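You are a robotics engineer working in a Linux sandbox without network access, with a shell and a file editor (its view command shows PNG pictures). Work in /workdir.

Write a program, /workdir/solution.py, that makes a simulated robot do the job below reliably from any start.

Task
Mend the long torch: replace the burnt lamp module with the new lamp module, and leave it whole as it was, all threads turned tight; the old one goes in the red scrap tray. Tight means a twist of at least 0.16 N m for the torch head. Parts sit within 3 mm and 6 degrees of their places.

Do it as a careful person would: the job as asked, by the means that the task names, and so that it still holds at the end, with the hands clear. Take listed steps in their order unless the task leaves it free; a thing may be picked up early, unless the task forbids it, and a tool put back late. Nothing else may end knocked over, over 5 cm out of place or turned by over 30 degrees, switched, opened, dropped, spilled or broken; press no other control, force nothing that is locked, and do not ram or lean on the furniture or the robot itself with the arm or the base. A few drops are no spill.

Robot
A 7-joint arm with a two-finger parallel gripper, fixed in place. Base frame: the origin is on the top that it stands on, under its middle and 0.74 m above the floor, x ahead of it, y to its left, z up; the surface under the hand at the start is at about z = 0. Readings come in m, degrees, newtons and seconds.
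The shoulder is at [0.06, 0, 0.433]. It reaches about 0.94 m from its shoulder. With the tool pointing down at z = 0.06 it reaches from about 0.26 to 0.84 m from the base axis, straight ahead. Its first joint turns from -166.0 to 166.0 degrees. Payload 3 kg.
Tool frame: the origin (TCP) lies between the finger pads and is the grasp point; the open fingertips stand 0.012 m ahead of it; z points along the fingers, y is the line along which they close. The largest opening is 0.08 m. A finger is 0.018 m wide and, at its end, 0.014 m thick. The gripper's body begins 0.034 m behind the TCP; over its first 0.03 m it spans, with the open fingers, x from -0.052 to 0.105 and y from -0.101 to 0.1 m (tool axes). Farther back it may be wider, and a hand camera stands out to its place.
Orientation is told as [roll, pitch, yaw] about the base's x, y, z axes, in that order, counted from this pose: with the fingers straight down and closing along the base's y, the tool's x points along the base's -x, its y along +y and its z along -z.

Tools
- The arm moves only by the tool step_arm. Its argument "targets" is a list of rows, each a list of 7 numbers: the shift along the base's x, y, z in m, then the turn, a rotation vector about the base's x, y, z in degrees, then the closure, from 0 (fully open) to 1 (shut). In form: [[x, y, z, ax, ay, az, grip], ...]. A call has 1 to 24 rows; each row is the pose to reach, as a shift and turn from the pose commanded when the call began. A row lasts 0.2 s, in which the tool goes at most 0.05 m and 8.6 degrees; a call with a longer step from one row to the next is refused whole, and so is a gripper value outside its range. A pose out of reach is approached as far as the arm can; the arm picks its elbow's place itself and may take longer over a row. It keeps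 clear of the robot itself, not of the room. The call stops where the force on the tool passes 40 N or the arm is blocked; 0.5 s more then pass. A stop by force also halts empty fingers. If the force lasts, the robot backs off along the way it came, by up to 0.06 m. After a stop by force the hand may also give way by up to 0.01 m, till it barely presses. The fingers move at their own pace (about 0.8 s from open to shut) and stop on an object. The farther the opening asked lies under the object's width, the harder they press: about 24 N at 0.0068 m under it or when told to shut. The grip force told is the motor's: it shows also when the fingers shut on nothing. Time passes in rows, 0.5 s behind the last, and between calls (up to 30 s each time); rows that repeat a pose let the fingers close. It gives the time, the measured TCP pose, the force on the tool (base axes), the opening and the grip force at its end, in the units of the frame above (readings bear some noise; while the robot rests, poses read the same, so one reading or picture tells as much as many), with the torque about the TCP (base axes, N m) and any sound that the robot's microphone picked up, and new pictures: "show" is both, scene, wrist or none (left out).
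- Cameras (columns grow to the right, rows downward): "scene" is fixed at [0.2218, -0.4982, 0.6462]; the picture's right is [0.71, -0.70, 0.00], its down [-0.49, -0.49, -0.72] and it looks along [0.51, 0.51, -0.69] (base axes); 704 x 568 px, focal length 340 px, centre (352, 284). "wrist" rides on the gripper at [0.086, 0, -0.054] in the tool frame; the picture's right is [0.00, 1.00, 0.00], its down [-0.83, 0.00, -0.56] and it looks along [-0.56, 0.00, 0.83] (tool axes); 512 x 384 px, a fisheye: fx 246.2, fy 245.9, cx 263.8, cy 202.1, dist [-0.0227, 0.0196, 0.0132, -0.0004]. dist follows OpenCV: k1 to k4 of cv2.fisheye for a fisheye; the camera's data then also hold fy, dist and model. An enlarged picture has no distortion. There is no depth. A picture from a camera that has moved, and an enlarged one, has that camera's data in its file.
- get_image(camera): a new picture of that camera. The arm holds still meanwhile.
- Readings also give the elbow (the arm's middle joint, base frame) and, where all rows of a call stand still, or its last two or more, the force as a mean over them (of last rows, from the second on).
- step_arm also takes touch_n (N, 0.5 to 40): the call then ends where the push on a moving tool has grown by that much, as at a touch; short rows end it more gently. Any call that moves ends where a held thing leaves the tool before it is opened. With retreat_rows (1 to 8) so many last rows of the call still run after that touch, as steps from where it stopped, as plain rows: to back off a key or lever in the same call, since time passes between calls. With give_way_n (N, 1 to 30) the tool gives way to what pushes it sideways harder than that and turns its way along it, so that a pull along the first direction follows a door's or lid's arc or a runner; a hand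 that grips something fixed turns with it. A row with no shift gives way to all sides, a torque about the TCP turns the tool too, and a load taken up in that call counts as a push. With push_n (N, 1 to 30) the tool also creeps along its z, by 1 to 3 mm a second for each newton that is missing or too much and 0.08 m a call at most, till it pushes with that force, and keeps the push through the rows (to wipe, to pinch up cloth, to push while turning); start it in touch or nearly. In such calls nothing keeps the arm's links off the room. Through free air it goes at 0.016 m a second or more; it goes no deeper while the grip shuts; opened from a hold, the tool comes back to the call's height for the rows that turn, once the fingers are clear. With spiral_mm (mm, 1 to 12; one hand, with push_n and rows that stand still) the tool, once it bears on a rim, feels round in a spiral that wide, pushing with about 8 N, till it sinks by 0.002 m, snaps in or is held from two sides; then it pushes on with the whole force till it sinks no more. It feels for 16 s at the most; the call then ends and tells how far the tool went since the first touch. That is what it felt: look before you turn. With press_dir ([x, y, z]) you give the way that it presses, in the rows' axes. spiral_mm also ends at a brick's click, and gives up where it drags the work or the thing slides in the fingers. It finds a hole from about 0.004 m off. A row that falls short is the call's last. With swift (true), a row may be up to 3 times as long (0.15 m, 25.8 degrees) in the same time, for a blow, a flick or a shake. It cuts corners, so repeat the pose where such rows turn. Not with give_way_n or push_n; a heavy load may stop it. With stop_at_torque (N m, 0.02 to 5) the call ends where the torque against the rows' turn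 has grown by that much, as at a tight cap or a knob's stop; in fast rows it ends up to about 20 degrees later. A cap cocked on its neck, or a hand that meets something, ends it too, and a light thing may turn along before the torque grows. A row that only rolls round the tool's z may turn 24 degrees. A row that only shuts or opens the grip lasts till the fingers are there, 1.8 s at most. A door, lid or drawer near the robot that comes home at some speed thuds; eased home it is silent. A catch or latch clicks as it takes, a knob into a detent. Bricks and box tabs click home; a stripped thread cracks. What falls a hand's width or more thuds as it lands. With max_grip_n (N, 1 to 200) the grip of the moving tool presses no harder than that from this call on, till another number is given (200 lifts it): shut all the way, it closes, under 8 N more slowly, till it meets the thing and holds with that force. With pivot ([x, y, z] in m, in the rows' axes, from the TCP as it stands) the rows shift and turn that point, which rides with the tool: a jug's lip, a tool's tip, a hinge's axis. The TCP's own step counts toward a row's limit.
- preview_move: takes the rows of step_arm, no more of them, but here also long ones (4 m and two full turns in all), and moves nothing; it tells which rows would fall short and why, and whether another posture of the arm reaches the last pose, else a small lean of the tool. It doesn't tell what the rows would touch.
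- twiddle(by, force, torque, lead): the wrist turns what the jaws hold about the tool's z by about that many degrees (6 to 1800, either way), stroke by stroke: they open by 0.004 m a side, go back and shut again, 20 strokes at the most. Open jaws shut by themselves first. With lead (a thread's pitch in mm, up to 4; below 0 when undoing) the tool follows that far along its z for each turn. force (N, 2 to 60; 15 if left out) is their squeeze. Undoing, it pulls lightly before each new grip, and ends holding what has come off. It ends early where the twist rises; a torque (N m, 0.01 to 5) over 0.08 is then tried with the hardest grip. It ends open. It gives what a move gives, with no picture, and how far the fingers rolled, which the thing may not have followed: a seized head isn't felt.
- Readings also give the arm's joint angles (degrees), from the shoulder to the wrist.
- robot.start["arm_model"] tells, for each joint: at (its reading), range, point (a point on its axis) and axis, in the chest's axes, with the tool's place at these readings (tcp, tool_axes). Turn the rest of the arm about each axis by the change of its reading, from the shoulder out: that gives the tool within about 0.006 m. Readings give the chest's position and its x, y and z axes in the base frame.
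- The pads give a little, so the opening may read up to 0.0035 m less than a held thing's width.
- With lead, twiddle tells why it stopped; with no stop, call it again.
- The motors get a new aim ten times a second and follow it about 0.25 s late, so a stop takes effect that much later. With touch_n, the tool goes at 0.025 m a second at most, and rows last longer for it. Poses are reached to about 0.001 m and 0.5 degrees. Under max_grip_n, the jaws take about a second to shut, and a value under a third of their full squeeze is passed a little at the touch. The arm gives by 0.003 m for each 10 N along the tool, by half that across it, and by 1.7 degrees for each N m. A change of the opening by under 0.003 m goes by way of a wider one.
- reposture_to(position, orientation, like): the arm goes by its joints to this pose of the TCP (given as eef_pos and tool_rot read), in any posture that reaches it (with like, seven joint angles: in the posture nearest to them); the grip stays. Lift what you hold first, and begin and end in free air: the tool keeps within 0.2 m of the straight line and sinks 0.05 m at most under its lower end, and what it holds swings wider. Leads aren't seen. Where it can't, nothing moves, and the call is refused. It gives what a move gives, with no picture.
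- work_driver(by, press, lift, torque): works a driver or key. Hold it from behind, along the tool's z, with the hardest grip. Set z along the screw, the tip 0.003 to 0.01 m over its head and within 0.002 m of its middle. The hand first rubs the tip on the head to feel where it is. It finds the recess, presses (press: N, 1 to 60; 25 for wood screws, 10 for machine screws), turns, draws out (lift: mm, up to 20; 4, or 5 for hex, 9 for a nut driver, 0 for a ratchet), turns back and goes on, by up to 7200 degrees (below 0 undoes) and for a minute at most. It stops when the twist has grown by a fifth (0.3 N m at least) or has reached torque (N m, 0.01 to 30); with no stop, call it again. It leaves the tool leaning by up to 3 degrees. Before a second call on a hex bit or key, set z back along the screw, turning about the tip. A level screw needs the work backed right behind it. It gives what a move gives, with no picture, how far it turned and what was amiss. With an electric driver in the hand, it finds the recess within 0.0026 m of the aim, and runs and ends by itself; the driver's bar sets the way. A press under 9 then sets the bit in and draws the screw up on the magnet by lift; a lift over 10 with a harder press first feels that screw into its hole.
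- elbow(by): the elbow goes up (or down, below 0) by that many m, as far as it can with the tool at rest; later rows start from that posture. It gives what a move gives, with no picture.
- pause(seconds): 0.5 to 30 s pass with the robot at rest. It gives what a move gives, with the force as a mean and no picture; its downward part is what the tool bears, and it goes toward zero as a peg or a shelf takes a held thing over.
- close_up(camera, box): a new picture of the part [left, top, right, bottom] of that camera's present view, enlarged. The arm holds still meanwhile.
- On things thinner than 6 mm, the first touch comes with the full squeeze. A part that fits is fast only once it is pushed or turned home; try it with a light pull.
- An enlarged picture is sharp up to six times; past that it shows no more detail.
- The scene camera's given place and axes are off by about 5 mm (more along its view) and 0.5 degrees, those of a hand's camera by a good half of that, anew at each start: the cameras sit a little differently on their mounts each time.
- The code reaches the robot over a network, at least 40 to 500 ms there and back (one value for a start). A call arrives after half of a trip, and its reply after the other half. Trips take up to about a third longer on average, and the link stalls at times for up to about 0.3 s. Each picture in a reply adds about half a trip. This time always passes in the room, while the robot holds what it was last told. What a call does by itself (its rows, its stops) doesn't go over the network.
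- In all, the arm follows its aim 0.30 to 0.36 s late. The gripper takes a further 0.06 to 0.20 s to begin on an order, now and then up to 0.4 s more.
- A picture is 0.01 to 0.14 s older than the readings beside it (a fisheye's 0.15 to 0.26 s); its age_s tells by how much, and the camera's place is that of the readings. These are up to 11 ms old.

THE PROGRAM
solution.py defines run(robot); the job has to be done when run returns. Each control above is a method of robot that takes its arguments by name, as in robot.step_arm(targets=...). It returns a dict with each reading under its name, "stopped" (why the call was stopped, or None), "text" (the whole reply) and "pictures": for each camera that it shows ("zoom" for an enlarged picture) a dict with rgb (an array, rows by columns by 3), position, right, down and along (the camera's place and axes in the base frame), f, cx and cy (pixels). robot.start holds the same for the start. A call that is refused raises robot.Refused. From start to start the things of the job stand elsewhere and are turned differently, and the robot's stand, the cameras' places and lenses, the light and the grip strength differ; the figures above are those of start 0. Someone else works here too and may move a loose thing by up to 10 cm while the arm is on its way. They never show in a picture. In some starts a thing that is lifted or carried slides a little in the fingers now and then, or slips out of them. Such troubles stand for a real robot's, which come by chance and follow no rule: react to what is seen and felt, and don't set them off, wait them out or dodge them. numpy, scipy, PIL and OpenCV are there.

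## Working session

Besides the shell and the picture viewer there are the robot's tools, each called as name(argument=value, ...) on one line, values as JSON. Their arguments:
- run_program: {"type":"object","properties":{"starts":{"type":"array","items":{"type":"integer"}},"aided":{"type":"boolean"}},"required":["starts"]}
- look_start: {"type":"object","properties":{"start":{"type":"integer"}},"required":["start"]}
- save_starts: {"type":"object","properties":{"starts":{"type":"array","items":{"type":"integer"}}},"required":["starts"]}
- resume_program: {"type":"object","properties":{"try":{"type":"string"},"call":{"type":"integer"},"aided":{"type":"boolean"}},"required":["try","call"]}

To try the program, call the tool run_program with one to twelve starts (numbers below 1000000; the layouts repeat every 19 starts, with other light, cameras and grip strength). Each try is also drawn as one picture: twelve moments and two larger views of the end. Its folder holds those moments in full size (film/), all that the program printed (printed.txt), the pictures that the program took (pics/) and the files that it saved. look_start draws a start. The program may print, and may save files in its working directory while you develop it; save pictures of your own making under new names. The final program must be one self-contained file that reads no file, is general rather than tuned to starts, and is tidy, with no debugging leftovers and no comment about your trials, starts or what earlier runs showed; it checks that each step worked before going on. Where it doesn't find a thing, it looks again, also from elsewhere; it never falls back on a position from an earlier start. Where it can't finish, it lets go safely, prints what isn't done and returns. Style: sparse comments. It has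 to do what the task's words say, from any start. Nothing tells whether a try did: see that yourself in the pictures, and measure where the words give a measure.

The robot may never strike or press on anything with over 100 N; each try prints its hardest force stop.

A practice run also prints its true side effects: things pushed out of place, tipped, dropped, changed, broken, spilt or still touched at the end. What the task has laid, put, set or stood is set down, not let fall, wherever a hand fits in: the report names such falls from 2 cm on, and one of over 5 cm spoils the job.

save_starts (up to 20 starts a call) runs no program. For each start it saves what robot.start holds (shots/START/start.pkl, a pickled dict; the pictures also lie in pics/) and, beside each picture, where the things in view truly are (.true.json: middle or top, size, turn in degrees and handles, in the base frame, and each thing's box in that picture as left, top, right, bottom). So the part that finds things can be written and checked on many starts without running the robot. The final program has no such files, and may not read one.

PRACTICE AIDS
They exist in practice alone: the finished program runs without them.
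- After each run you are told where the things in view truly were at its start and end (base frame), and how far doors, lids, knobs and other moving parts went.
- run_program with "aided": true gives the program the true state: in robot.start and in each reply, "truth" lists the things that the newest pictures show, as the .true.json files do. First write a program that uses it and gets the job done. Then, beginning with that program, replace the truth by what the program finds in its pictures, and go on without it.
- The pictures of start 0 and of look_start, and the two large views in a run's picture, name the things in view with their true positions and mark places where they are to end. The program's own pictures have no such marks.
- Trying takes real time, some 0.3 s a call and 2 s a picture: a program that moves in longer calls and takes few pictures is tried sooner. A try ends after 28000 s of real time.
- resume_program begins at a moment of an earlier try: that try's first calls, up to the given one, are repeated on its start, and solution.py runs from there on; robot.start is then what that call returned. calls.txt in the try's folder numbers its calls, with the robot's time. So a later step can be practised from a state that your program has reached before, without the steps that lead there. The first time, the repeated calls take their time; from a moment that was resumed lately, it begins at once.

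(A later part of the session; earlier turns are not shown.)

```bash
cd /workdir; cat dev/b_view.py dev/z_dev.py
```

```text
# ---------------------------------------------------------------- pictures

class View:
    """A picture with its camera; the hand camera is placed by the tool's pose and its mount."""

    def __init__(self, picture, tool=None, mount=None):
        self.picture, self.tool, self.maps = picture, tool, {}
        self.rgb = picture["rgb"].astype(np.float32)
        if tool is None:
            self.origin = np.array(picture["position"])
            self.axes = np.array([picture[key] for key in ("right", "down", "along")]).T
        else:
            self.place(mount)

    def place(self, mount):
        position, axes = self.tool
        self.origin = position + axes @ mount[:3]
        self.axes = axes @ Rotation.from_rotvec(mount[3:]).as_matrix()

    def project(self, points):
        x, y, z = np.moveaxis(((points - self.origin) @ self.axes).astype(np.float32), -1, 0)
        camera = self.picture
        if "dist" in camera:
            off_axis = np.hypot(x, y) + 1e-9
            angle = np.minimum(np.arctan2(off_axis, z), 1.5)
            scale = angle * np.polyval([*camera["dist"][::-1], 1], angle ** 2) / off_axis
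        else:
            scale = 1 / np.maximum(z, 1e-3)
        return np.stack([camera["cx"] + camera["f"] * scale * x,
                         camera["cy"] + camera.get("fy", camera["f"]) * scale * y], -1).astype(np.float32)

    def sample(self, image, pixels, beyond=0.0):
        """An image's values at rows of pixels."""
        return cv2.remap(image, pixels, None, cv2.INTER_LINEAR, borderValue=(beyond,) * 4)

    def edges(self, spread):
        """Sharp edges, as vectors at twice their angle, nearly free of the light's strength."""
        if spread not in self.maps:
            image = blur(np.log(self.rgb + 14), 1.0)
            dx, dy = cv2.Sobel(image, -1, 1, 0, scale=1 / 8), cv2.Sobel(image, -1, 0, 1, scale=1 / 8)
            strength = np.sqrt((dx * dx + dy * dy).sum(2)) + 1e-6
            field = np.stack([(dy * dy - dx * dx).sum(2), -2 * (dx * dy).sum(2)], -1) / strength[..., None] ** 2
            field *= np.tanh(0.6 * strength / (blur(strength, 4) + 0.02))[..., None]
            self.maps[spread] = blur(field, spread) * math.hypot(1, spread / 1.6)
        return self.maps[spread]

    def follows(self, points, tangents, spread):
        """How well the picture's edges run along curves: up to 1 at each point."""
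        pixels = self.project(points)
        x, y = np.moveaxis(unit(self.project(points + 0.0005 * tangents) - pixels), -1, 0)
        field = self.sample(self.edges(spread), pixels)
        return field[..., 0] * (x * x - y * y) + field[..., 1] * 2 * x * y

    @cached_property
    def colours(self):
        """Maps from 0 to 1 of a few kinds of colour, judged against the table's wood."""
        red, green, blue = np.moveaxis(np.log(blur(self.rgb, 0.7) + 6), -1, 0)
        warmth = red - blue
        wooden = (red - green > 0.08) & (red - green < 0.4) & (warmth > 0.28) & (warmth < 0.9) & (green > 3.5)
        wood_warmth, wood_light = (np.median(warmth[wooden]), np.median(green[wooden])) if wooden.any() else (0.45, 4.6)
        maps = {"olive": ramp(2 * green - red - blue, 0.22, 0.45),
                "dark": ramp(wood_light - green, 0.45, 0.8) * ramp(-warmth, -0.8, -0.6),
                "red": ramp(red - green - np.maximum(green - blue, 0.1), 0.15, 0.4),
                "pale": ramp(wood_warmth - warmth, 0.06, 0.18) * ramp(green - wood_light, -0.8, -0.5)}
        for image in maps.values():
            image[self.hidden()] = np.nan
        return maps

    def colour(self, name, points):
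        """A kind of colour at rows of points; not a number where they are not in the picture."""
        return self.sample(self.colours[name], self.project(points), np.nan)

    def sees(self, point, obstacles=()):
        ray = point + np.arange(0.03, 0.3, 0.01)[:, None] * unit(self.origin - point)
        return np.isfinite(self.colour("red", point[None, None])).all() and all(d(ray).min() > 0 for d in obstacles)

    def hidden(self):
        """The pixels that show the hand, or nothing."""
        camera, mask = self.picture, np.zeros(self.rgb.shape[:2], bool)
        if "dist" in camera:
            rows, columns = np.indices(mask.shape)
            mask |= np.hypot(columns - camera["cx"], rows - camera["cy"]) > 1.04 * camera["f"]
        if self.tool is not None:
            position, axes = self.tool
            mask[max(0, int(self.project(position + axes @ [0.009, 0, 0.014])[1])):] = True
        return mask

    def pixels_per_metre(self, point):
        return self.picture["f"] / np.linalg.norm(point - self.origin)


def blur(image, sigma):
    return cv2.GaussianBlur(image, (0, 0), sigma)


def grid(*ranges):
    return np.stack(np.meshgrid(*ranges, indexing="ij"), -1).reshape(-1, len(ranges))


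def scores(score, candidates):
    return np.concatenate([score(candidates[i:i + 2000]) for i in range(0, len(candidates), 2000)])


def climb(score, start, steps, halvings=4):
    """Walks uphill from a start; gives the place reached and its score."""
    moves = grid(*[(0, -1, 1)] * len(steps))
    moves = moves[abs(moves).sum(1) <= (3 if len(steps) <= 3 else 2)] * steps
    for _ in range(60):
        values = score(start + moves)
        start = start + moves[values.argmax()]
        if values.argmax() == 0:
            moves, halvings = moves / 2, halvings - 1
            if halvings < 0:
                break
    return start, float(values.max())


def contour(part, centres, axes, eye, count):
    """Points, tangents and weights of the lines that an eye sees on a part, for many poses at once."""
    sight = eye - centres
    above = (sight * axes).sum(-1, keepdims=True)
    toward = sight - above * axes
    distance = np.linalg.norm(toward, axis=-1, keepdims=True)
    toward, axes = unit(toward)[:, None], axes[:, None]
    aside, shares = np.cross(axes, toward), (np.arange(count) + 0.5) / count * 2 - 1
    limb = np.arccos(np.minimum(part.radius / distance, 1))
    points, tangents, weights = [], [], []

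    def add(radius, height, angle, weight, straight=False):
        cos, sin = np.cos(angle)[..., None], np.sin(angle)[..., None]
        points.append(centres[:, None] + radius * (cos * toward + sin * aside) + height * axes)
        tangents.append(np.broadcast_to(axes if straight else cos * aside - sin * toward, points[-1].shape))
        weights.append(np.broadcast_to(weight, points[-1].shape[:2]))

    for radius, height in part.circles:
        height -= part.height / 2
        faces_eye = (abs(height) > part.height / 2 - 0.002) & (above * np.sign(height) > abs(height) + 0.05 * distance)
        arc = np.where(faces_eye, np.pi, limb)
        add(radius, height, arc * shares, arc * radius * (faces_eye | (radius > 0.98 * part.radius)))
    for side in (-1, 1):
        add(part.radius, shares[::2, None] * part.height / 2, side * limb,
            part.height * distance / np.hypot(distance, above), straight=True)
    return np.hstack(points), np.hstack(tangents), np.hstack(weights)


def likeness(part, views, centres, axes, tolerance):
    """How well a part's lines lie on edges, within about a tolerance in metres."""
    total = 0
    for view in views:
        spread = max(0.7, round(tolerance * view.pixels_per_metre(centres.mean(0)) * 2) / 2)
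        points, tangents, weights = contour(part, centres, axes, view.origin, 24 if spread > 2 else 60)
        total += (view.follows(points, tangents, spread) * weights).sum(1) / weights.sum(1)
    return total / len(views)


# ---- development wrapper
import os, pickle, time, traceback
NAMES = {HEAD: 'torch head', REFLECTOR: 'reflector', OLD_LAMP: 'burnt lamp module', NEW_LAMP: 'lamp module', NECK: 'long torch body', BEZEL: 'torch head'}
_log = open('log.txt', 'w'); _state = dict(true={}, time=0, shots=[], job=None, fresh=[])
def log(*a): print(f"{_state['time']:.0f}s", *a, file=_log, flush=True)
def _mm(v): return (np.asarray(v) * 1000).round(1).tolist()
def _true(part):
    t = _state['true'].get(NAMES[part])
    return 'true ?' if not t else f"true {t['centre']} tilt {t.get('tilt')} yaw {t.get('yaw')}" + ('' if NAMES[part] in _state['fresh'] else ' STALE')
def _pose(p): return None if p is None else f"{_mm(p.centre)} tilt {p.tilt:.0f} dir {bearing(p.axis):.0f}"

class Spy:
    def __init__(self, robot): self._r = robot; self.start = robot.start; self.Refused = robot.Refused; self.learn(robot.start)
    def learn(self, r):
        _state['time'] = r.get('time', _state['time'])
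        if r.get('truth') is not None and r.get('pictures'):
            _state['fresh'] = [t['name'] for t in r['truth']]
            for t in r['truth']: _state['true'][t['name']] = t
    def __getattr__(self, name):
        def call(**k):
            try: r = getattr(self._r, name)(**k)
            except self.Refused as e: log('REFUSED', name, e); raise
            self.learn(r)
            if r.get('stopped') and 'push on' not in r['stopped']: log('   stop:', r['stopped'][:90], r.get('contact_force'))
            if r.get('sound') or 'thud' in r.get('text', '') or 'crack' in r.get('text', ''): log('   sound:', r.get('sound'), r['text'][-120:].replace('\n', ' '))
            return r
        return call

def _wrap(owner, name, after=None, before=None):
    get = owner.get if isinstance(owner, dict) else lambda n: getattr(owner, n)
    f = get(name)
    def g(*a, **k):
        if before: before(*a, **k)
        r = f(*a, **k)
        if after: after(r, *a, **k)
        return r
    owner.__setitem__(name, g) if isinstance(owner, dict) else setattr(owner, name, g)

def _keep(v, eyes, *a):
    tag = [f.name for f in traceback.extract_stack() if f.name not in ('g', '_keep', 'zoom', 'wide', '<lambda>', '<genexpr>', 'look_round')][-1]
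    p = dict(v.picture); p['rgb'] = cv2.imencode('.png', p['rgb'], [cv2.IMWRITE_PNG_COMPRESSION, 1])[1]
    _state['shots'].append(dict(tag=tag, picture=p, tool=v.tool, mount=eyes.mount, true=dict(_state['true']), fresh=_state['fresh'], time=_state['time'], args=[np.asarray(x) for x in a]))
def _n(): return f"#{len(_state['shots']) - 1}"
G = globals()
_wrap(Eyes, 'wide', _keep); _wrap(Eyes, 'zoom', _keep)
_wrap(G, 'fit_upright', lambda r, part, *a: log('  upright', _n(), part.name, _pose(r[0]), f'q {r[1]:.2f}', _true(part)))
_wrap(G, 'fit_free', lambda r, part, views, *a: log('    free', _n(), len(views), _pose(r[0]), f'q {r[1]:.2f}'))
_wrap(G, 'fit_bezel', lambda r, *a: log('  bezel', _n(), _pose(r[0]), f'q {r[1]:.2f}'))
_wrap(G, 'fit_held', lambda r, part, view, pose: log('  held', _n(), part.name, 'moved', _mm((r[0].centre - pose.centre) @ view.tool[1]), _pose(r[0]), f'q {r[1]:.2f}', _true(part)))
_wrap(G, 'has_colour', lambda r, part, *a: r or log('  WRONG COLOUR', part.name))
_wrap(G, 'find_tray', lambda r, *a: log('  tray', _n(), _mm(r[0][0]), f'{r[0][1]:.0f} q {r[1]:.2f}', _state['true'].get('scrap tray', {}).get('top')))
_wrap(G, 'find_leaflet', lambda r, *a: log('  leaflet', _mm(r[0][0]), f'{r[0][1]:.0f} q {r[1]:.2f}'))
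_wrap(G, 'guesses', lambda r, part, *a: log('  guesses', _n(), [(_pose(p), round(float(q), 2)) for p, q in r[:3]], _true(part)))
_wrap(Job, 'search', lambda r, j, part, near: log('FOUND', part.name, _pose(j.places[part]), _true(part)), lambda j, part, near: log('SEARCH', part.name, _mm(near)))
_wrap(Job, 'grasp', lambda r, j, part, pose: log('grasp', part.name, f'turn {wrap(r[0].yaw - j.radial(pose.centre), 45):.0f} lean {r[0].lean} slanted {r[0].slanted} gap {r[1]:.3f}'))
_wrap(Job, 'close_on', lambda r, j, part, pose: (r and part is HEAD) or log('close', part.name, r, j.arm.gap))
_wrap(Job, 'set_down', lambda r, j, way, xy, floor: log('set down', r, _mm(xy), f'lean {way.lean:.0f}'))
_wrap(Job, 'touch', lambda r, j, p, *a, **k: r and log('  touched', _mm(j.arm.position - p)))
_wrap(Job, 'put_on_torch', lambda r, j, below: log('put on', below.name, r))
_wrap(Job, 'calibrate', lambda r, j, *a: log('torch', _mm(j.torch), _true(HEAD)))
_wrap(Arm, 'twist', lambda r, a: log(f'  twist {r:.2f}'))
_wrap(Arm, 'load', lambda r, a: log(f'  load {r:.1f}'))
_wrap(TableMap, 'bare', lambda r, t, xy, radius: r or log('  NOT BARE', _mm(xy)))

FORCE = {}
_travel = Job.travel
def _travel_dropping(job, way, distance=0.0):
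    todo = _state['force']
    if job.held and todo and todo[0][0] is job.held and (todo[0][1] == 'out') == (np.linalg.norm(job.arm.aim[:2] - job.torch) < 0.03):
        _, _, share, lean = todo.pop(0)
        _travel(job, way, distance); arm = job.arm; home = job.torch if np.linalg.norm(way.point[:2] - job.torch) > 0.04 else _state['from']
        arm.line(at(arm.aim, 0.2)); xy = arm.aim[:2] + share * (home - arm.aim[:2])
        arm.line(at(xy, 0.2), tool_axes(way.yaw, lean)); log('FORCED DROP', job.held.name, _mm(xy))
        arm.open(0.08); arm.line(arm.aim, tool_axes(way.yaw)); job.way_out = UP; arm.shut(40)
        raise Dropped
    _state['from'] = way.point[:2]
    _travel(job, way, distance)
Job.travel = _travel_dropping

_run = run
def run(robot):
    number = int(os.getcwd().split('start')[-1].split('_')[0]); _state['force'] = list(FORCE.get(number, []))
    try: _run(Spy(robot))
    except Exception: log(traceback.format_exc()); print(traceback.format_exc()[-600:])
    finally: pickle.dump(_state['shots'], open('shots.pkl', 'wb')); log('cpu', round(time.process_time()))
```

```bash
cd /workdir; cat dev/b2_find.py
```

```text
# ---------------------------------------------------------------- finding things

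def ramp(values, low, high):
    return np.clip((values - low) / (high - low), 0, 1).astype(np.float32)


def circle(radius, z, count=12):
    return np.array([radius * heading(angle) + z * UP for angle in np.arange(count) * 360 / count])


def rectangle(length, width, z):
    shares = np.linspace(-0.5, 0.5, 7)
    sides = np.vstack([grid(shares, (-0.5, 0.5)), grid((-0.5, 0.5), shares[1:-1])])
    return np.c_[sides * [length, width], np.full(len(sides), z)]


def placed(points, places):
    """Points of a pattern at many places, each given as x, y and a turn."""
    angle = np.radians(places[:, 2:])
    x, y, z = points.T
    return np.stack([places[:, :1] + x * np.cos(angle) - y * np.sin(angle),
                     places[:, 1:2] + x * np.sin(angle) + y * np.cos(angle), z + 0 * angle], -1)


def share(views, colour, points, places):
    """How much of a pattern has a colour, at many places, as far as it is in sight."""
    points = placed(points, places)
    values = np.hstack([view.colour(colour, points) for view in views])
    return (np.nansum(values, 1) + 0.1) / (np.isfinite(values).sum(1) + 1)


def peaks(candidates, values, apart, count):
    found, values = [], values.copy()
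    while len(found) < count and values.max() > 0:
        found.append((candidates[values.argmax()], float(values.max())))
        values[np.linalg.norm(candidates[:, :2] - found[-1][0][:2], axis=1) < apart] = 0
    return found


def around(xy, reach, step, *more):
    offsets = np.arange(-(reach // step), reach // step + 1) * step
    return grid(xy[0] + offsets, xy[1] + offsets, *more)


def torch_candidates(views):
    """Places with an olive column over a dark foot, the likeliest first."""
    shaft = grid([0], [0], np.linspace(0.055, 0.15, 8))
    foot, ground = circle(0.026, 0.015, 8), circle(0.085, 0, 8)

    def score(places):
        return sum(share([view], "olive", shaft, places) ** 0.5 * share([view], "dark", foot, places)
                   * (1 - share([view], "dark", ground, places)) for view in views)

    places = around((0, 0), 0.82, 0.007, [0])
    places = places[abs(np.linalg.norm(places[:, :2], axis=1) - 0.52) < 0.3]
    return [(place[:2], value) for place, value in peaks(places, scores(score, places), 0.05, 4)]


def find_holder(views, torch):
    """The direction of the holder's long side."""
    places = grid(torch[:1], torch[1:], np.arange(0, 180, 2))
    inside, beyond = rectangle(0.11, 0.06, 0.008), rectangle(0.13, 0.081, 0.008)
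    values = share(views, "dark", inside, places) - share(views, "dark", beyond, places)
    return places[values.argmax(), 2]


def find_leaflet(views, torch):
    """The middle of the leaflet's lower edge and that edge's direction, with a score."""
    def face(across, rise):
        return grid(across, rise) @ [[1, 0, 0], [0, LEAFLET_RUN, LEAFLET_HEIGHT]]

    def contrast(places, margin):
        half, rises = LEAFLET_WIDTH / 2, np.linspace(0.05, 0.5, 6)
        across, lowest = np.linspace(margin - half, half - margin, 14), margin / LEAFLET_HEIGHT
        borders = [(face(across, [lowest]), grid(across, [-margin], [0]), 2)]
        borders += [(face([side * (half - margin)], rises), face([side * (half + margin)], rises), 0.5)
                    for side in (-1, 1)]
        return sum(weight * (share(views, "pale", inside, places) - share(views, "pale", beyond, places))
                   for inside, beyond, weight in borders) / 3

    places = np.vstack([np.c_[placed(grid(np.arange(-0.24, 0.25, 0.03), np.arange(0.06, 0.3, 0.012), [0]),
                                     np.array([[*torch, turn]]))[0, :, :2], np.full(17 * 20, turn)]
                        for turn in range(0, 360, 5)])
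    place = places[scores(lambda p: contrast(p, 0.018), places).argmax()]
    for margin in (0.012, 0.005):
        place, value = climb(lambda p: contrast(p, margin), place, [margin, margin, 200 * margin], 2)
    return (place[:2], place[2]), value


def find_tray(views, near, reach):
    """The tray's middle and direction, with a score."""
    length, width, height = TRAY_SIZE

    def contrast(places, margin):
        inside, beyond = (np.vstack([rectangle(length + grown, width + grown, z) for z in (0.002, height)])
                          for grown in (-2 * margin, 2 * margin))
        return share(views, "red", inside, places) - share(views, "red", beyond, places)

    places = around(near, reach, 0.012, [0])
    redness = scores(lambda p: share(views, "red", circle(0.032, height), p), places)
    best = (near, 0.0), 0.0
    for place, _ in peaks(places, redness, 0.08, 3):
        turned = around(place, 0.018, 0.006, np.arange(0, 180, 10))
        place = turned[contrast(turned, 0.007).argmax()]
        for margin in (0.006, 0.003):
            place, value = climb(lambda p: contrast(p, margin), place, [margin, margin, 800 * margin], 2)
        if value > best[1]:
            best = (place[:2], place[2]), value
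    return best


def fit(part, views, states, moves, tolerance):
    """The best of some states (middle and axis), refined by the allowed moves; with its score."""
    def score(states):
        return likeness(part, views, states[:, :3], unit(states[:, 3:]), tolerance)

    state = states[scores(score, states).argmax()]
    while True:
        tolerance /= 2.5
        amounts, value = climb(lambda a: score(state + a @ moves), np.zeros(len(moves)), [2 * tolerance] * len(moves), 2)
        state = state + amounts @ moves
        if tolerance < 0.0002:
            return Pose(state[:3], unit(state[3:])), value


def shifts(*directions):
    return np.c_[directions, np.zeros((len(directions), 3))]


def fit_upright(part, views, centre, reach):
    states = around(centre, reach, 0.002, centre[2:], [0], [0], [1])
    return fit(part, views, states, np.eye(6)[:2], 0.001)


def fit_free(part, views, states):
    first = states[scores(lambda s: likeness(part, views, s[:, :3], s[:, 3:], 0.0013), states).argmax()]
    aside = unit(np.cross(first[3:], [0.3, 0.9, 0.1]))
    swings = np.c_[np.zeros((2, 3)), 50 * np.array([aside, np.cross(first[3:], aside)])]
    return fit(part, views, first[None], np.vstack([np.eye(6)[:3], swings]), 0.0013)


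def resting_states(part, xy, floors, reach, step):
    """The states of a part that stands, stands on its top, or lies near a place."""
    floors = np.array(floors)
    standing = [around(xy, reach, step, floors + part.height / 2, [0], [0], [up]) for up in (1, -1)]
    lying = [around(xy, reach, step, floors[:1] + part.radius, *heading(angle)[:, None]) for angle in range(0, 360, 15)]
    return *standing, np.vstack(lying)


def fit_resting(part, views, xy, floors, reach):
    upright, inverted, lying = (fit_free(part, views, s) for s in resting_states(part, xy, floors, reach, 0.0025))
    reverse = fit_free(part, views, np.r_[lying[0].centre, -lying[0].axis] + shifts(
        *np.arange(-0.004, 0.005, 0.001)[:, None] * lying[0].axis))
    return max(upright, inverted, lying, reverse, key=lambda found: found[1])


def has_colour(part, views, pose):
    """Whether the side of a part that faces the cameras looks as it should."""
    values = []
    for view in views:
        sight = view.origin - pose.centre
        side = pose.centre + part.radius * unit(sight - sight @ pose.axis * pose.axis)
        points = side + np.linspace(-0.3, 0.3, 7)[None, :, None] * part.height * pose.axis
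        values.append(view.colour("olive", points))
    values = np.hstack(values)
    values = values[np.isfinite(values)]
    return len(values) == 0 or (values.mean() > 0.3 if part.olive else values.mean() < 0.8)


def fit_bezel(view, centre, reach):
    sight = unit(centre - view.origin)
    aside = unit(np.cross(sight, UP))
    states = around(centre, reach, 0.002, centre[2] + np.array([-0.004, 0, 0.004]), [0], [0], [1])
    return fit(BEZEL, [view], states, shifts(aside, np.cross(aside, sight), 3 * sight), 0.001)


def fit_held(part, view, pose):
    """A held part can only slide between the pads and swing about the line that joins them."""
    x, y, z = view.tool[1].T
    sight = unit(pose.centre - view.origin - (pose.centre - view.origin) @ y * y)
    swing = np.cross(y, pose.axis)
    moves = np.vstack([shifts(np.cross(y, sight), 2 * sight), np.r_[np.zeros(3), 50 * swing]])
    tries = grid(np.arange(-0.009, 0.0091, 0.0015), np.arange(-0.006, 0.0181, 0.0015), np.arange(-0.6, 0.61, 0.1))
    states = np.r_[pose.centre, pose.axis] + tries @ np.vstack([shifts(x, z), np.r_[np.zeros(3), swing]])
    return fit(part, [view], states, moves, 0.0008)


def calibrate(views, bezels, mount):
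    """The hand camera's true mount and the torch's place, from the bezel as seen from all sides."""
    seen = [(bezel.centre - view.origin) @ view.axes for view, bezel in zip(views, bezels)]

    def errors(x):
        found = [(x[:6] - mount) / ([0.003] * 3 + [0.005] * 3)]
        for view, there in zip(views, seen):
            view.place(x[:6])
            error = (at(x[6:], BEZEL.seat + BEZEL.height / 2) - view.origin) @ view.axes - there
            found.append((error - 0.7 * (error @ unit(there)) * unit(there)) / 0.0002)
        return np.concatenate(found)

    result = least_squares(errors, np.r_[mount, bezels[0].centre[:2]], x_scale=0.001, loss="soft_l1", f_scale=2)
    return result.x[:6], result.x[6:]


class TableMap:
    """Where the table shows something other than bare wood."""
    STEP = 0.003

    def __init__(self, views, middle, reach, obstacles):
        self.places, self.obstacles = around(middle, reach, self.STEP, [0.008]), obstacles
        side = round(len(self.places) ** 0.5)
        points = self.places.reshape(side, side, 3)
        self.layers = np.array([self.oddness(view, points, obstacles) for view in views])

    @staticmethod
    def oddness(view, points, obstacles):
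        coarse = points[::3, ::3]
        sight = (view.origin - coarse) / (view.origin[2] - coarse[..., 2:])
        rays = coarse + np.arange(0, min(0.26, view.origin[2]), 0.02)[:, None, None, None] * sight
        room = np.min([distance(rays).min(0) for distance in obstacles], 0).astype(np.float32)
        room = np.pad(cv2.resize(room, None, fx=3, fy=3), (0, 1), "edge")[1:len(points) + 1, 1:len(points) + 1]
        foreign = view.colour("red", points) + view.colour("pale", points)
        seen = np.isfinite(foreign) & (room > 0.008)
        smooth = blur(view.rgb, 0.4 * TableMap.STEP * view.pixels_per_metre(points.mean((0, 1))))
        image = 60 * np.log(view.sample(smooth, view.project(points)) / 6 + 1)
        weights = seen[..., None] * np.ones(3, np.float32)
        filled = np.where(weights, image, blur(image * weights, 12) / (blur(weights, 12) + 1e-6))
        red, green, blue = np.moveaxis(image - cv2.medianBlur(filled.astype(np.uint8), 31) - 0.5, -1, 0) / 60
        odd = np.sqrt(green ** 2 + 9 * (red - green) ** 2 + 9 * (green - blue) ** 2)
        return np.where(seen, np.maximum(odd, 0.5 * foreign), np.nan)

    def bare(self, xy, radius):
        near = np.linalg.norm(self.places[:, :2] - xy, axis=1) < radius
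        odd = np.fmin.reduce(self.layers).ravel()[near]
        return np.isfinite(odd).mean() > 0.5 and (odd > 0.4).sum() * self.STEP ** 2 < 0.016 ** 2

    def things(self, radius, count):
        """The places that look most like a thing of this size."""
        seen = np.isfinite(self.layers)
        spread = 0.6 * radius / self.STEP
        odd = np.array([blur(np.nan_to_num(np.minimum(layer, 0.8)), spread) for layer in self.layers])
        standing_out = odd - 0.7 * np.array([blur(layer, 3 * spread) for layer in odd])
        values = (standing_out * seen).sum(0) / (seen.sum(0) + 0.5)
        return [(place[:2], value) for place, value in peaks(self.places, values.ravel(), 2.5 * radius, count)]


def guesses(part, views, table):
    """The poses on the table at which a part may be, the likeliest first."""
    found = []
    for xy, _ in table.things(part.radius, 12):
        seeing = [view for view in views if view.sees(at(xy, 0.015), table.obstacles)]
        if seeing:
            states = np.vstack(resting_states(part, xy, [0.0], 0.6 * part.radius + 0.005, 0.003))
            values = scores(lambda s: likeness(part, seeing, s[:, :3], s[:, 3:], 0.0015), states)
            found.append((Pose(*np.split(states[values.argmax()], 2)), values.max()))
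    return sorted(found, key=lambda guess: -guess[1])


class Eyes:
    """The hand camera."""

    def __init__(self, robot, arm):
        self.robot, self.arm = robot, arm
        self.lens = robot.start["pictures"]["wrist"]
        given = View(self.lens)
        self.mount = np.r_[(given.origin - arm.position) @ arm.axes,
                           Rotation.from_matrix(arm.axes.T @ given.axes).as_rotvec()]

    def view(self, picture):
        return View(picture, (self.arm.position, self.arm.axes), self.mount)

    def wide(self):
        return self.view(self.robot.get_image(camera="wrist")["pictures"]["wrist"])

    def zoom(self, point, reach):
        whole = self.view(self.lens)
        half = max(43, reach * whole.pixels_per_metre(point))
        middle, limit = whole.project(point), np.array(whole.rgb.shape[1::-1]) - 1
        low, high = np.clip(middle - half, 0, limit).astype(int), np.clip(middle + half, 0, limit).astype(int)
        if (high - low).min() < half:
            return self.wide()
        return self.view(self.robot.close_up(camera="wrist", box=[*low.tolist(), *high.tolist()])["pictures"]["zoom"])

    def locate(self, part, pose, reach=0.012):
        """A part's exact pose, if it is still about where it was."""
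        views = [self.zoom(pose.centre, max(part.radius, part.height / 2) + reach + 0.01)]
        if pose.tilt < 1:
            seen, value = fit_upright(part, views, pose.centre, reach)
        else:
            seen, value = fit_free(part, views, around(pose.centre, reach, 0.002, pose.centre[2:], *pose.axis[:, None]))
        return seen if value > GOOD_FIT and has_colour(part, views, seen) else None

    def in_hand(self, part, grip):
        """A held part's pose in the tool frame, given the one it last had."""
        position, axes = self.arm.position, self.arm.axes
        if abs(grip.axis[1]) > 0.5:
            return grip
        pose = Pose(position + axes @ grip.centre, axes @ grip.axis)
        seen, value = fit_held(part, self.zoom(pose.centre + 0.004 * axes[:, 2], part.radius + 0.024), pose)
        return Pose((seen.centre - position) @ axes, seen.axis @ axes) if value > GOOD_FIT else grip
```

```bash
cd /workdir; cat dev/d_job.py
```

```text
# ---------------------------------------------------------------- the job

class Dropped(Exception):
    pass


@dataclass
class Approach:
    """A tool pose, and the direction from which it is reached."""
    point: np.ndarray
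    yaw: float
    lean: float = 0.0
    slanted: bool = False

    def __post_init__(self):
        self.axes = tool_axes(self.yaw, self.lean)
        self.back = -self.axes[:, 2] if self.slanted else UP


LEANS = (0, 10, -10, 20, -18, 30, -25)
LEAN_LIMITS = (-25, 45)
TURNS = sorted(range(-105, 200, 5), key=lambda turn: abs(turn - 30))


class Job:
    def __init__(self, robot):
        self.robot = robot
        self.arm = Arm(robot)
        self.kinematics = self.arm.kinematics
        self.eyes = Eyes(robot, self.arm)
        self.torch = self.holder_angle = self.leaflet = self.tray = self.table = None
        self.places = {}
        self.held = self.grip = None
        self.way_out = UP
        self.to_do = ["taking the torch apart", "scrapping the burnt lamp module",
                      "putting the torch together with the new lamp module", "tightening the torch head"]

    # ------------------------------------------------------------ moving about

    def obstacles(self, without=None):
        if self.leaflet is None:
            return [lambda p: p[..., 2] - LEAFLET_HEIGHT - 0.005]
        found = [ROBOT_STAND, leaflet_wedge(*self.leaflet),
                 column(self.torch, 0.015, 0, 0.102), column(self.torch, 0.024, 0.102, NECK.seat),
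                 column(self.torch, NECK.radius, NECK.seat, NECK.seat + NECK.height),
                 block(self.torch, self.holder_angle, 0.058, 0.058, 0.042),
                 block(self.torch, self.holder_angle, 0.118, 0.069, 0.010)]
        if self.tray:
            found.append(tray_walls(*self.tray))
        return found + [cylinder(pose, part.radius, part.height + 0.008)
                        for part, pose in self.places.items() if part is not without]

    def outline(self):
        """Points of the hand and its load, in the tool frame."""
        load = [rims(self.held, self.grip)] if self.held else []
        return np.vstack([HAND_POINTS, finger_points(self.arm.gap), *load])

    def radial(self, point):
        return bearing(point[:2] - self.kinematics.shoulder[:2])

    def within_reach(self, xy, near, far):
        shoulder = self.kinematics.shoulder[:2]
        return shoulder + unit(xy[:2] - shoulder) * np.clip(np.linalg.norm(xy[:2] - shoulder), near, far)

    def postures(self, xy, leans):
        return [(self.radial(xy) + turn, lean) for lean in leans for turn in TURNS]

    def plan(self, target, postures, gap, without=None, wanted=0.02, least=0.002):
        """The first posture (yaw, lean) that leaves room, else the roomiest; target gives the TCP's place for each."""
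        obstacles, fingers = self.obstacles(without), finger_points(gap)
        steps = np.array([0, 0.015, 0.03, 0.045, 0.06, 0.08, 0.1, 0.14, 0.2])[:, None, None]
        best, best_room = None, least
        for yaw, lean in postures:
            for slanted in (False, True)[:2 if lean else 1]:
                way = Approach(target(yaw, lean), yaw, lean, slanted)
                path = way.point + steps * way.back
                room = clearance(path + fingers @ way.axes.T, obstacles) + 0.004
                room = wanted if room > 0.012 else room
                if room <= best_room:
                    continue
                hand = path + HAND_POINTS @ way.axes.T
                room = min(room, hand[..., 2].min() + 0.012, clearance(hand, obstacles))
                if room <= best_room or hand[..., 2].min() < 0.005:
                    continue
                joints = self.kinematics.solve(way.point, way.axes)
                if joints is None or self.kinematics.wrist_clearance(joints, obstacles) < 0.01:
                    continue
                if self.kinematics.solve(way.point + 0.14 * way.back, way.axes) is None:
                    continue
                if room >= wanted:
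                    return way
                best, best_room = way, room + 0.0005
        return best

    def travel(self, way, distance=0.0):
        """Goes over everything in the way to the given distance short of an approach's pose."""
        arm, obstacles, outline = self.arm, self.obstacles(), self.outline()
        goal = way.point + distance * way.back
        for height in np.arange(0.07, 0.46, 0.02):
            start = arm.aim + self.way_out * max(0, min(height - arm.aim[2], 0.14 * self.way_out[2])) / self.way_out[2]
            end = goal + way.back * max(0, min(height - goal[2], (0.14 - distance) * way.back[2])) / way.back[2]
            rise, fall = at(start, max(height, start[2])), at(end, max(height, end[2]))
            first = self.kinematics.solve(rise, arm.aim_axes, arm.joints)
            last = self.kinematics.solve(fall, way.axes)
            if first is None or last is None:
                continue
            poses = [self.kinematics.forward(q) for q in np.linspace(first, last, 24)]
            swept = np.array([tcp + outline @ axes.T for tcp, axes, _, _ in poses])
            if min(clearance(swept, obstacles), swept[..., 2].min()) > 0.018:
                break
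        else:
            raise Failure("there is no clear way for the arm")
        for point in (start, rise):
            if np.linalg.norm(point - arm.aim) > 0.001:
                self.expect(arm.line(point, settle=0))
        self.expect(arm.repose(fall, way.axes, last))
        self.way_out = way.back
        if np.linalg.norm(end - arm.aim) > 0.001 and way.slanted:
            self.expect(arm.line(end, settle=0))
        self.expect(arm.line(goal, settle=2))

    def expect(self, arrived=True):
        if self.held and (self.arm.gap < 0.01 or "left the tool" in (self.arm.stopped or "")):
            raise Dropped
        if not arrived:
            raise Failure(f"the arm did not get where it should ({self.arm.stopped})")

    def touch(self, position, step=0.002, force=3.0):
        """Creeps toward a position; tells whether something was met."""
        met = not self.arm.line(position, step=step, settle=0, touch_n=force)
        self.expect()
        return met

    # ------------------------------------------------------------ looking about

    def look_round(self, xy, look, height=LOOKOUT, turns=(-60, 45, 150)):
        """Looks from three sides, from above a place or as near to it as is safe."""
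        offset = xy[:2] - self.torch
        xy = self.within_reach(self.torch + unit(offset) * min(np.linalg.norm(offset), 0.2), 0.26, 0.72)
        if wrap(bearing(self.arm.aim_axes[:, 1]) - 90 - self.radial(xy), 45) > 45:
            turns = turns[::-1]
        seen = []
        for turn in turns:
            self.travel(Approach(at(xy, height), self.radial(xy) + turn))
            seen.append(look())
        return seen

    def find_torch(self):
        views = [View(self.robot.start["pictures"]["scene"]), self.eyes.view(self.eyes.lens)]
        sweep = [0.55 * heading(angle)[:2] for angle in (0, 40, -40, 80, -80, 120, -120)]
        for xy in [xy for xy, _ in torch_candidates(views)[:2]] + sweep:
            lookout = self.within_reach(xy - 0.06 * heading(self.radial(xy))[:2], 0.3, 0.47)
            self.travel(Approach(at(lookout, LOOKOUT + 0.02), self.radial(xy)))
            views.append(self.eyes.wide())
            for guess, _ in torch_candidates(views):
                top = at(guess, BEZEL.seat + BEZEL.height / 2)
                bezel, value = fit_upright(BEZEL, [self.eyes.zoom(top, 0.075)], top, 0.045)
                if value > GOOD_FIT:
                    return bezel.centre[:2]
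        raise Failure("the torch was not found")

    def sight_bezel(self):
        top = at(self.torch, BEZEL.seat + BEZEL.height / 2)
        view = self.eyes.zoom(top, 0.042)
        return view, *fit_bezel(view, top, 0.016)

    def calibrate(self, sightings, nominal):
        good = [(view, bezel) for view, bezel, value in sightings if value > GOOD_FIT]
        if len(good) < max(3, len(sightings) - 1):
            raise Failure("the torch head was not seen well enough")
        self.eyes.mount, self.torch = calibrate(*zip(*good), nominal)

    def survey(self):
        self.torch, nominal = self.find_torch(), self.eyes.mount
        views, sightings = zip(*self.look_round(self.torch, lambda: (self.eyes.wide(), self.sight_bezel())))
        self.calibrate(sightings, nominal)
        for view in views:
            view.place(self.eyes.mount)
        self.holder_angle = find_holder(views, self.torch)
        self.leaflet = find_leaflet(views, self.torch)[0]
        self.places = {part: self.seated(part) for part in (OLD_LAMP, REFLECTOR, HEAD)}
        self.calibrate([*sightings, *self.look_round(self.torch, self.sight_bezel, 0.215, (-75, 45, 165))], nominal)
        for view in views:
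            view.place(self.eyes.mount)
        self.leaflet = find_leaflet(views, self.torch)[0]
        self.find_tray(views, self.torch)
        self.table = TableMap(views, self.torch, 0.42, self.obstacles())
        found = guesses(NEW_LAMP, views, self.table)
        if found and found[0][1] > GOOD_FIT and found[0][0].tilt < 1:
            self.places[NEW_LAMP] = found[0][0]
        else:
            self.search(NEW_LAMP, self.torch)

    def lookouts(self, xy):
        return [xy[:2], *(self.torch + 0.2 * heading(self.radial(self.torch) + turn)[:2] for turn in (0, 90, -90, 180))]

    def find_tray(self, views, near):
        lookouts = self.lookouts(near)
        while True:
            tray, value = find_tray(views, near, 0.45)
            if value > 0.4:
                self.tray = tray
                return
            if not lookouts:
                raise Failure("the scrap tray was not found")
            views = self.look_round(lookouts.pop(0), self.eyes.wide)

    def inspect(self, part, xy, floors):
        """Makes out how a part rests near a place, if it is there."""
        point, obstacles = at(xy, floors[0] + part.radius), self.obstacles()
        views = self.look_round(xy, lambda: self.eyes.zoom(point, part.height / 2 + 0.035), LOOKOUT - 0.02)
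        views = [view for view in views if view.sees(point, obstacles)]
        if not views:
            return None
        pose, value = fit_resting(part, views, xy, floors, 0.014)
        if value < GOOD_FIT or not has_colour(part, views, pose):
            return None
        if pose.tilt < 6:
            foot = pose.centre[2] - part.height / 2
            floor = min((0.0, TRAY_FLOOR, part.seat), key=lambda z: abs(z - foot))
            pose = Pose(at(pose.centre, (floor if abs(floor - foot) < 0.0025 else foot) + part.height / 2), UP)
        return pose

    def search(self, part, near):
        """Finds a part that is not where it was thought to be."""
        self.places.pop(part, None)
        floors = [max(self.rim(), part.seat), *(part.seat + np.arange(0, 0.02, 0.004))]
        for lookout in self.lookouts(near):
            pose = self.inspect(part, self.torch, floors) if np.linalg.norm(lookout - self.torch) < 0.04 else None
            if pose is None:
                views = self.look_round(lookout, self.eyes.wide)
                self.find_tray(views, self.tray[0])
                table = TableMap(views, lookout, 0.42, self.obstacles())
                tries = (self.inspect(part, guess.centre, [0.0, 0.006]) for guess, _ in guesses(part, views, table)[:3])
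                pose = next(filter(None, tries), None)
            if pose:
                self.places[part] = pose
                return
        raise Failure(f"the {part.name} was not found")

    # ------------------------------------------------------------ taking

    def seated(self, part):
        return Pose(at(self.torch, part.seat + part.height / 2), UP)

    def on_torch(self, pose):
        return np.linalg.norm(pose.centre[:2] - self.torch) < 0.03 and pose.centre[2] > 0.1

    def rim(self):
        """The height of the torch with what is on it."""
        tops = [pose.centre[2] + part.height / 2 + 0.004 for part, pose in self.places.items() if self.on_torch(pose)]
        return max([NECK.seat + NECK.height, *tops])

    @staticmethod
    def grasp_point(part, pose, lean, endwise=False):
        dip = 0.012 * math.cos(math.radians(lean)) + 0.009 * math.sin(math.radians(abs(lean)))
        if abs(pose.axis[2]) > 0.7:
            upward = pose.axis * np.sign(pose.axis[2])
            return pose.centre + (part.grasp - part.height / 2) * upward + max(0.0, dip - 0.012) * UP
        point = pose.centre + (not endwise) * (min(part.grasp, part.height - 0.003) - part.height / 2) * pose.axis
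        return at(point, max(point[2], pose.centre[2] - extent(part, pose.axis[2]) + dip + 0.003))

    def grasp(self, part, pose):
        """An approach and an opening for a part, such that it can be turned upright as far as possible."""
        gap, side = 2 * part.radius + (0.016 if part.radius < 0.015 else 0.024), bearing(pose.axis)
        if pose.tilt < 1 and self.on_torch(pose):
            return Approach(self.grasp_point(part, pose, 0), self.radial(pose.centre) + 30), gap
        if pose.tilt < 10 or (part is OLD_LAMP and pose.tilt > 160):
            choices = [self.postures(pose.centre, LEANS)]
        elif pose.tilt > 150:
            choices = [self.postures(pose.centre, leans) for leans in ((-25, 45), (-18, 35), LEANS)]
        elif pose.tilt < 45 or part is OLD_LAMP:
            choices = [[(side + turn, lean) for lean in LEANS for turn in (0, 180)]]
        else:
            choices = [[(side + 180, low), (side, high)] for low, high in ((-25, 45), (-18, 38), (-10, 30), (0, 20))]
            choices.append([(side + turn, lean) for lean in LEANS for turn in (0, 180)])
        tries = [(postures, gap, False) for postures in choices] + [(choices[-1], 2 * part.radius + 0.008, False)]
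        if 45 < pose.tilt < 135:
            tries.append(([(side + turn, lean) for lean in LEANS for turn in (90, -90)], part.height + 0.022, True))
        for least in (0.006, 0.001):
            for postures, opening, endwise in tries:
                way = self.plan(lambda _, lean: self.grasp_point(part, pose, lean, endwise), postures, opening,
                                without=part, least=least)
                if way:
                    return way, opening
        raise Failure(f"the hand does not fit round the {part.name}")

    def close_on(self, part, pose):
        """Shuts the jaws; tells whether the part is between them."""
        arm = self.arm
        arm.shut(40)
        axis = pose.axis @ arm.axes
        axis = unit(axis * ([0, 1, 0] if abs(axis[1]) > 0.7 else [1, 0, 1]))
        if abs(arm.gap - 2 * extent(part, axis[1])) > 0.0045:
            return False
        self.held, self.grip = part, Pose((pose.centre - arm.position) @ arm.axes * [1, 0, 1], axis)
        self.places.pop(part, None)
        return True

    def take(self, part):
        arm = self.arm
        for _ in range(8):
            pose = self.places[part]
            if part is HEAD and self.on_torch(pose) and pose.centre[2] < self.seated(HEAD).centre[2] + 0.007:
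                return self.unscrew()
            way, gap = self.grasp(part, pose)
            self.travel(way, 0.06)
            arm.open(gap)
            seen = self.eyes.locate(part, pose)
            if seen is None:
                self.search(part, pose.centre)
                continue
            self.places[part] = seen
            if np.linalg.norm(seen.centre - pose.centre) > 0.004 or seen.axis @ pose.axis < 0.99:
                continue
            way.point = way.point + (seen.centre - pose.centre) * [1, 1, 0]
            if not self.touch(way.point + 0.003 * way.back, 0.004) and arm.exactly(way.point, way.axes):
                if self.close_on(part, seen):
                    self.expect(arm.line(way.point + 0.012 * UP, step=0.004, settle=0))
                    self.expect(arm.line(arm.aim + 0.028 * way.back, step=0.01, settle=0))
                    return
                arm.open(gap)
            self.expect(arm.line(way.point + 0.06 * way.back))
        raise Failure(f"the {part.name} could not be grasped")

    # ------------------------------------------------------------ putting

    def upright_lean(self):
        """The lean at which the held part stands upright."""
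        return math.degrees(math.atan2(self.grip.axis[0], -self.grip.axis[2])) if abs(self.grip.axis[1]) < 0.5 else 0

    def resting(self, xy, floor):
        """For plan: the TCP's place with the held part down on a floor."""
        def target(yaw, lean):
            axes = tool_axes(yaw, lean)
            return at(xy, floor + extent(self.held, (axes @ self.grip.axis)[2])) - axes @ self.grip.centre
        return target

    def let_go(self, slack):
        arm = self.arm
        pose = Pose(arm.position + arm.axes @ self.grip.centre, arm.axes @ self.grip.axis)
        arm.open(2 * extent(self.held, self.grip.axis[1]) + slack)
        self.held = None
        return pose

    def set_down(self, way, xy, floor):
        """Sets the held part down and sees how it has come to rest; tells whether the floor was as expected."""
        arm, part = self.arm, self.held
        self.grip = self.eyes.in_hand(part, self.grip)
        point = self.resting(xy, floor)(way.yaw, way.lean)
        met = self.touch(point + 0.008 * way.back, 0.005) or self.touch(at(arm.aim, point[2] - 0.012))
        if not met or arm.position[2] > point[2] + 0.008:
            self.expect(arm.line(point + 0.07 * way.back))
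            return False
        pose = self.let_go(0.014)
        self.expect(arm.line(arm.aim + 0.06 * way.back, step=0.012, settle=2))
        views = [self.eyes.zoom(pose.centre, part.height / 2 + 0.04)]
        seen, value = fit_upright(part, views, at(pose.centre, floor + part.height / 2), 0.016)
        if pose.tilt < 45 and value > GOOD_FIT:
            self.places[part] = seen
        else:
            self.search(part, pose.centre)
        return True

    def free_spots(self):
        spots = np.vstack([at(self.torch, 0) + circle(radius, 0.01, 36) for radius in np.arange(0.11, 0.27, 0.025)])
        reach = np.linalg.norm(spots[:, :2] - self.kinematics.shoulder[:2], axis=1)
        room = np.min([distance(spots) for distance in self.obstacles()], 0)
        usable = (reach > 0.3) & (reach < 0.72) & (room > 0.05)
        spots, room = spots[usable, :2], room[usable]
        cost = np.linalg.norm(spots - self.torch, axis=1) + 2 * np.maximum(0, 0.08 - room)
        for xy in [self.tray[0]] + [pose.centre[:2] for pose in self.places.values() if not self.on_torch(pose)]:
            cost += 3 * np.maximum(0, 0.15 - np.linalg.norm(spots - xy, axis=1))
        return (xy for xy in spots[np.argsort(cost)] if self.table.bare(xy, 0.045))

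    def park(self):
        """Stands the held part on bare table; tells whether it is upright there."""
        part, taken = self.held, []
        self.expect(self.arm.stay(2))
        self.grip = self.eyes.in_hand(part, self.grip)
        lean = float(np.clip(self.upright_lean(), *LEAN_LIMITS))
        for share_of_lean in (1, 0.8, 0.5):
            for xy in self.free_spots():
                if len(taken) > 4 or any(np.linalg.norm(xy - other) < 0.07 for other in taken):
                    continue
                way = self.plan(self.resting(xy, 0), self.postures(xy, [share_of_lean * lean]), self.arm.gap + 0.024,
                                least=0.016)
                if way:
                    self.travel(way, 0.07)
                    tray_there = share([self.eyes.wide()], "red", circle(0.04, 0.01), at(xy, 0)[None])[0] > 0.2
                    if not tray_there and self.set_down(way, xy, 0):
                        return self.places[part].tilt < 1
                    taken.append(xy)
        raise Failure(f"there is no free place for the {part.name}")

    def in_tray(self, pose):
        along, across, z = local(pose.centre, *self.tray)
        return abs(along) < TRAY_SIZE[0] / 2 - 0.008 and abs(across) < TRAY_SIZE[1] / 2 - 0.008 and z < 0.025

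    def scrap(self):
        """Sets the held part into the tray; tells whether it is there."""
        part = self.held
        for _ in range(5):
            xy = self.tray[0]
            way = self.plan(self.resting(xy, TRAY_FLOOR), self.postures(xy, LEANS), self.arm.gap + 0.014)
            if way is None:
                raise Failure("the hand does not fit into the scrap tray")
            self.travel(way, 0.09)
            self.find_tray([self.eyes.wide()], xy)
            if np.linalg.norm(self.tray[0] - xy) < 0.01:
                if np.linalg.norm(self.arm.aim - way.point) > 0.1:
                    self.travel(way, 0.09)
                if self.set_down(way, xy, TRAY_FLOOR):
                    return self.in_tray(self.places[part])
        raise Failure(f"the {part.name} could not be set into the scrap tray")

    def over_seat(self, xy):
        yaw, lean = self.radial(self.torch) + 45, self.upright_lean()
        return Approach(self.resting(xy, self.held.seat)(yaw, lean), yaw, lean)

    def put_on_torch(self, below):
        """Sets the held part onto the one below it in the torch; tells whether it sits there."""
        arm, part = self.arm, self.held
        if abs(self.grip.axis[1]) > 0.5 or not -32 < self.upright_lean() < 40:
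            self.park()
            return False
        depth = self.rim() - part.seat
        allowed = 0.007 if part is HEAD else 0.002
        for _ in range(4):
            self.travel(self.over_seat(self.torch), depth + 0.05)
            base = self.eyes.locate(below, self.seated(below), 0.005)
            if base is None and below is not NECK:
                self.park()
                self.search(below, self.torch)
                if not self.sits(below):
                    self.carry(below, self.put_on_torch, BELOW[below])
                return False
            if base and below is NECK:
                self.torch = base.centre[:2]
            self.grip = self.eyes.in_hand(part, self.grip)
            way = self.over_seat(base.centre if part is REFLECTOR else self.torch)
            self.expect(arm.exactly(way.point + (depth + 0.003) * UP, way.axes))
            before = self.grip
            self.grip = self.eyes.in_hand(part, before)
            if np.linalg.norm(self.grip.centre - before.centre) > 0.001:
                continue
            self.touch(at(arm.aim, way.point[2] - 0.004))
            if arm.position[2] - way.point[2] > allowed:
                arm.stay(3, push_n=8, spiral_mm=4, press_dir=[0, 0, -1])
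                self.expect()
            if arm.position[2] - way.point[2] < allowed:
                self.expect(arm.line(at(way.point, arm.position[2] + 0.0005), step=0.002))
                if part is HEAD:
                    return self.screw_on()
                self.let_go(0.018)
                self.expect(arm.line(arm.aim + 0.06 * UP, step=0.012, settle=2))
                seen = self.eyes.locate(part, self.seated(part), 0.005)
                if seen is None:
                    self.search(part, self.torch)
                else:
                    self.places[part] = seen
                return self.sits(part)
            self.expect(arm.line(arm.aim + 0.03 * UP, step=0.01))
        raise Failure(f"the {part.name} does not go into its place")

    def sits(self, part):
        pose = self.places[part]
        return pose.tilt < 1 and np.linalg.norm(pose.centre - self.seated(part).centre) < 0.0028

    def carry(self, part, deliver, *details):
        """Takes a part and delivers it, fetching it again if it slips or does not end as it should."""
        for _ in range(8):
            try:
                if part is OLD_LAMP and self.in_tray(self.places[part]) and not self.graspable(part):
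                    return
                self.take(part)
                if deliver(*details):
                    return
            except Dropped:
                self.held = None
                near = self.arm.position
                self.arm.line(self.arm.aim + 0.05 * self.way_out)
                self.arm.open(MAX_GAP)
                self.search(part, near)
        raise Failure(f"the {part.name} could not be brought to its place")

    def graspable(self, part):
        try:
            return bool(self.grasp(part, self.places[part]))
        except Failure:
            return False

    # ------------------------------------------------------------ the thread

    def over_head(self, turn):
        return Approach(at(self.torch, HEAD.seat + HEAD.grasp), self.radial(self.torch) + turn)

    def regrip_head(self, turn, height):
        arm, way = self.arm, self.over_head(turn)
        self.held = None
        arm.open(0.07)
        yaw = wrap(bearing(arm.aim_axes[:, 1]) - 90, self.radial(self.torch) + 45)
        if arm.aim_axes[2, 2] > -0.998:
            self.expect(arm.line(way.point + height * UP, tool_axes(yaw), settle=0))
        if abs(way.yaw - yaw) > 6:
            self.expect(arm.roll(way.yaw - yaw, pace=23))
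        self.expect(arm.line(way.point + height * UP, way.axes, settle=0))
        if not self.close_on(HEAD, Pose(self.seated(HEAD).centre + height * UP, UP)):
            raise Failure("the torch head is not between the fingers")

    def unscrew(self):
        """Ends with the head lifted off; a head that is free weighs much less than the torch."""
        arm, way = self.arm, self.over_head(60)
        turned = (self.places[HEAD].centre[2] - self.seated(HEAD).centre[2]) / THREAD_PITCH * 360
        self.travel(way, 0.05)
        arm.open(MAX_GAP)
        self.expect(arm.line(way.point, step=0.015, settle=0))
        while turned < 2.5 * THREAD_TURN:
            stroke = 232 if turned < THREAD_TURN else 150
            self.regrip_head(-95, min(turned, THREAD_TURN) / 360 * THREAD_PITCH)
            self.expect(arm.roll(stroke, pace=13))
            turned += stroke
            if turned < THREAD_TURN:
                continue
            home = arm.aim
            arm.line(home + 0.009 * UP, step=0.003)
            if arm.load() < 2.5 and arm.gap > HEAD.radius:
                self.expect(arm.line(home + 0.06 * UP, step=0.01, settle=0))
                return
            if arm.gap < HEAD.radius:
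                raise Dropped
            self.touch(home, force=6)
        raise Failure("the torch head does not come off")

    def tighten(self):
        """Inches the head on; tells whether it has become tight."""
        for _ in range(12):
            twist = self.arm.twist()
            if twist > TIGHT_TORQUE:
                return True
            self.arm.roll(-3 if twist > 0.1 else -5)
        return False

    def screw_on(self):
        """Turns the head home; tells whether it is tight and at its height."""
        arm, turned = self.arm, 0.0
        self.to_do = self.to_do[-1:]
        self.regrip_head(155, THREAD_TURN / 360 * THREAD_PITCH)
        while turned < 2 * THREAD_TURN:
            before, far = arm.axes, turned + 232 < THREAD_TURN - 100
            if turned < 300:
                arm.line(arm.aim - 0.001 * UP, settle=0)
            loose = arm.roll(-232 if far else -190, pace=13 if far else 6, stop_at_torque=0.12)
            turned += wrap(bearing(before[:, 1]) - bearing(arm.axes[:, 1]), 150)
            if not loose and self.tighten():
                self.let_go(0.03)
                self.expect(arm.line(arm.aim + 0.068 * UP, step=0.015, settle=2))
                _, bezel, value = self.sight_bezel()
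                excess = bezel.centre[2] - BEZEL.seat - BEZEL.height / 2 if value > GOOD_FIT else 0.0
                self.places[HEAD] = Pose(self.seated(HEAD).centre + max(0.0, excess) * UP, UP)
                return excess < 0.0018
            self.regrip_head(155, max(0, THREAD_TURN - turned) / 360 * THREAD_PITCH)
        raise Failure("the torch head does not get tight")

    # ------------------------------------------------------------ all of it

    def mend(self):
        self.survey()
        self.carry(HEAD, self.park)
        self.carry(REFLECTOR, self.park)
        self.to_do.pop(0)
        self.carry(OLD_LAMP, self.scrap)
        self.to_do.pop(0)
        for part, below in BELOW.items():
            self.carry(part, self.put_on_torch, below)

    def withdraw(self):
        """Sets down whatever is held and takes the hand clear."""
        arm = self.arm
        if self.held and not (self.held is HEAD and np.linalg.norm(arm.position - self.over_head(0).point) < 0.008):
            try:
                self.park()
            except (Failure, Dropped):
                arm.line(at(arm.aim, 0.015), step=0.005, settle=0, touch_n=3)
        if arm.closure == 1:
            arm.open(arm.gap + 0.016)
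        arm.line(arm.aim + 0.06 * self.way_out)
        arm.line(at(arm.aim, max(arm.aim[2], LOOKOUT)))


BELOW = {NEW_LAMP: NECK, REFLECTOR: NEW_LAMP, HEAD: REFLECTOR}


def run(robot):
    job = Job(robot)
    try:
        job.mend()
        print("The torch is mended.")
    except (Failure, robot.Refused) as failure:
        print(f"Stopped, because {failure}. Not done: {'; '.join(job.to_do)}.")
    job.withdraw()
```

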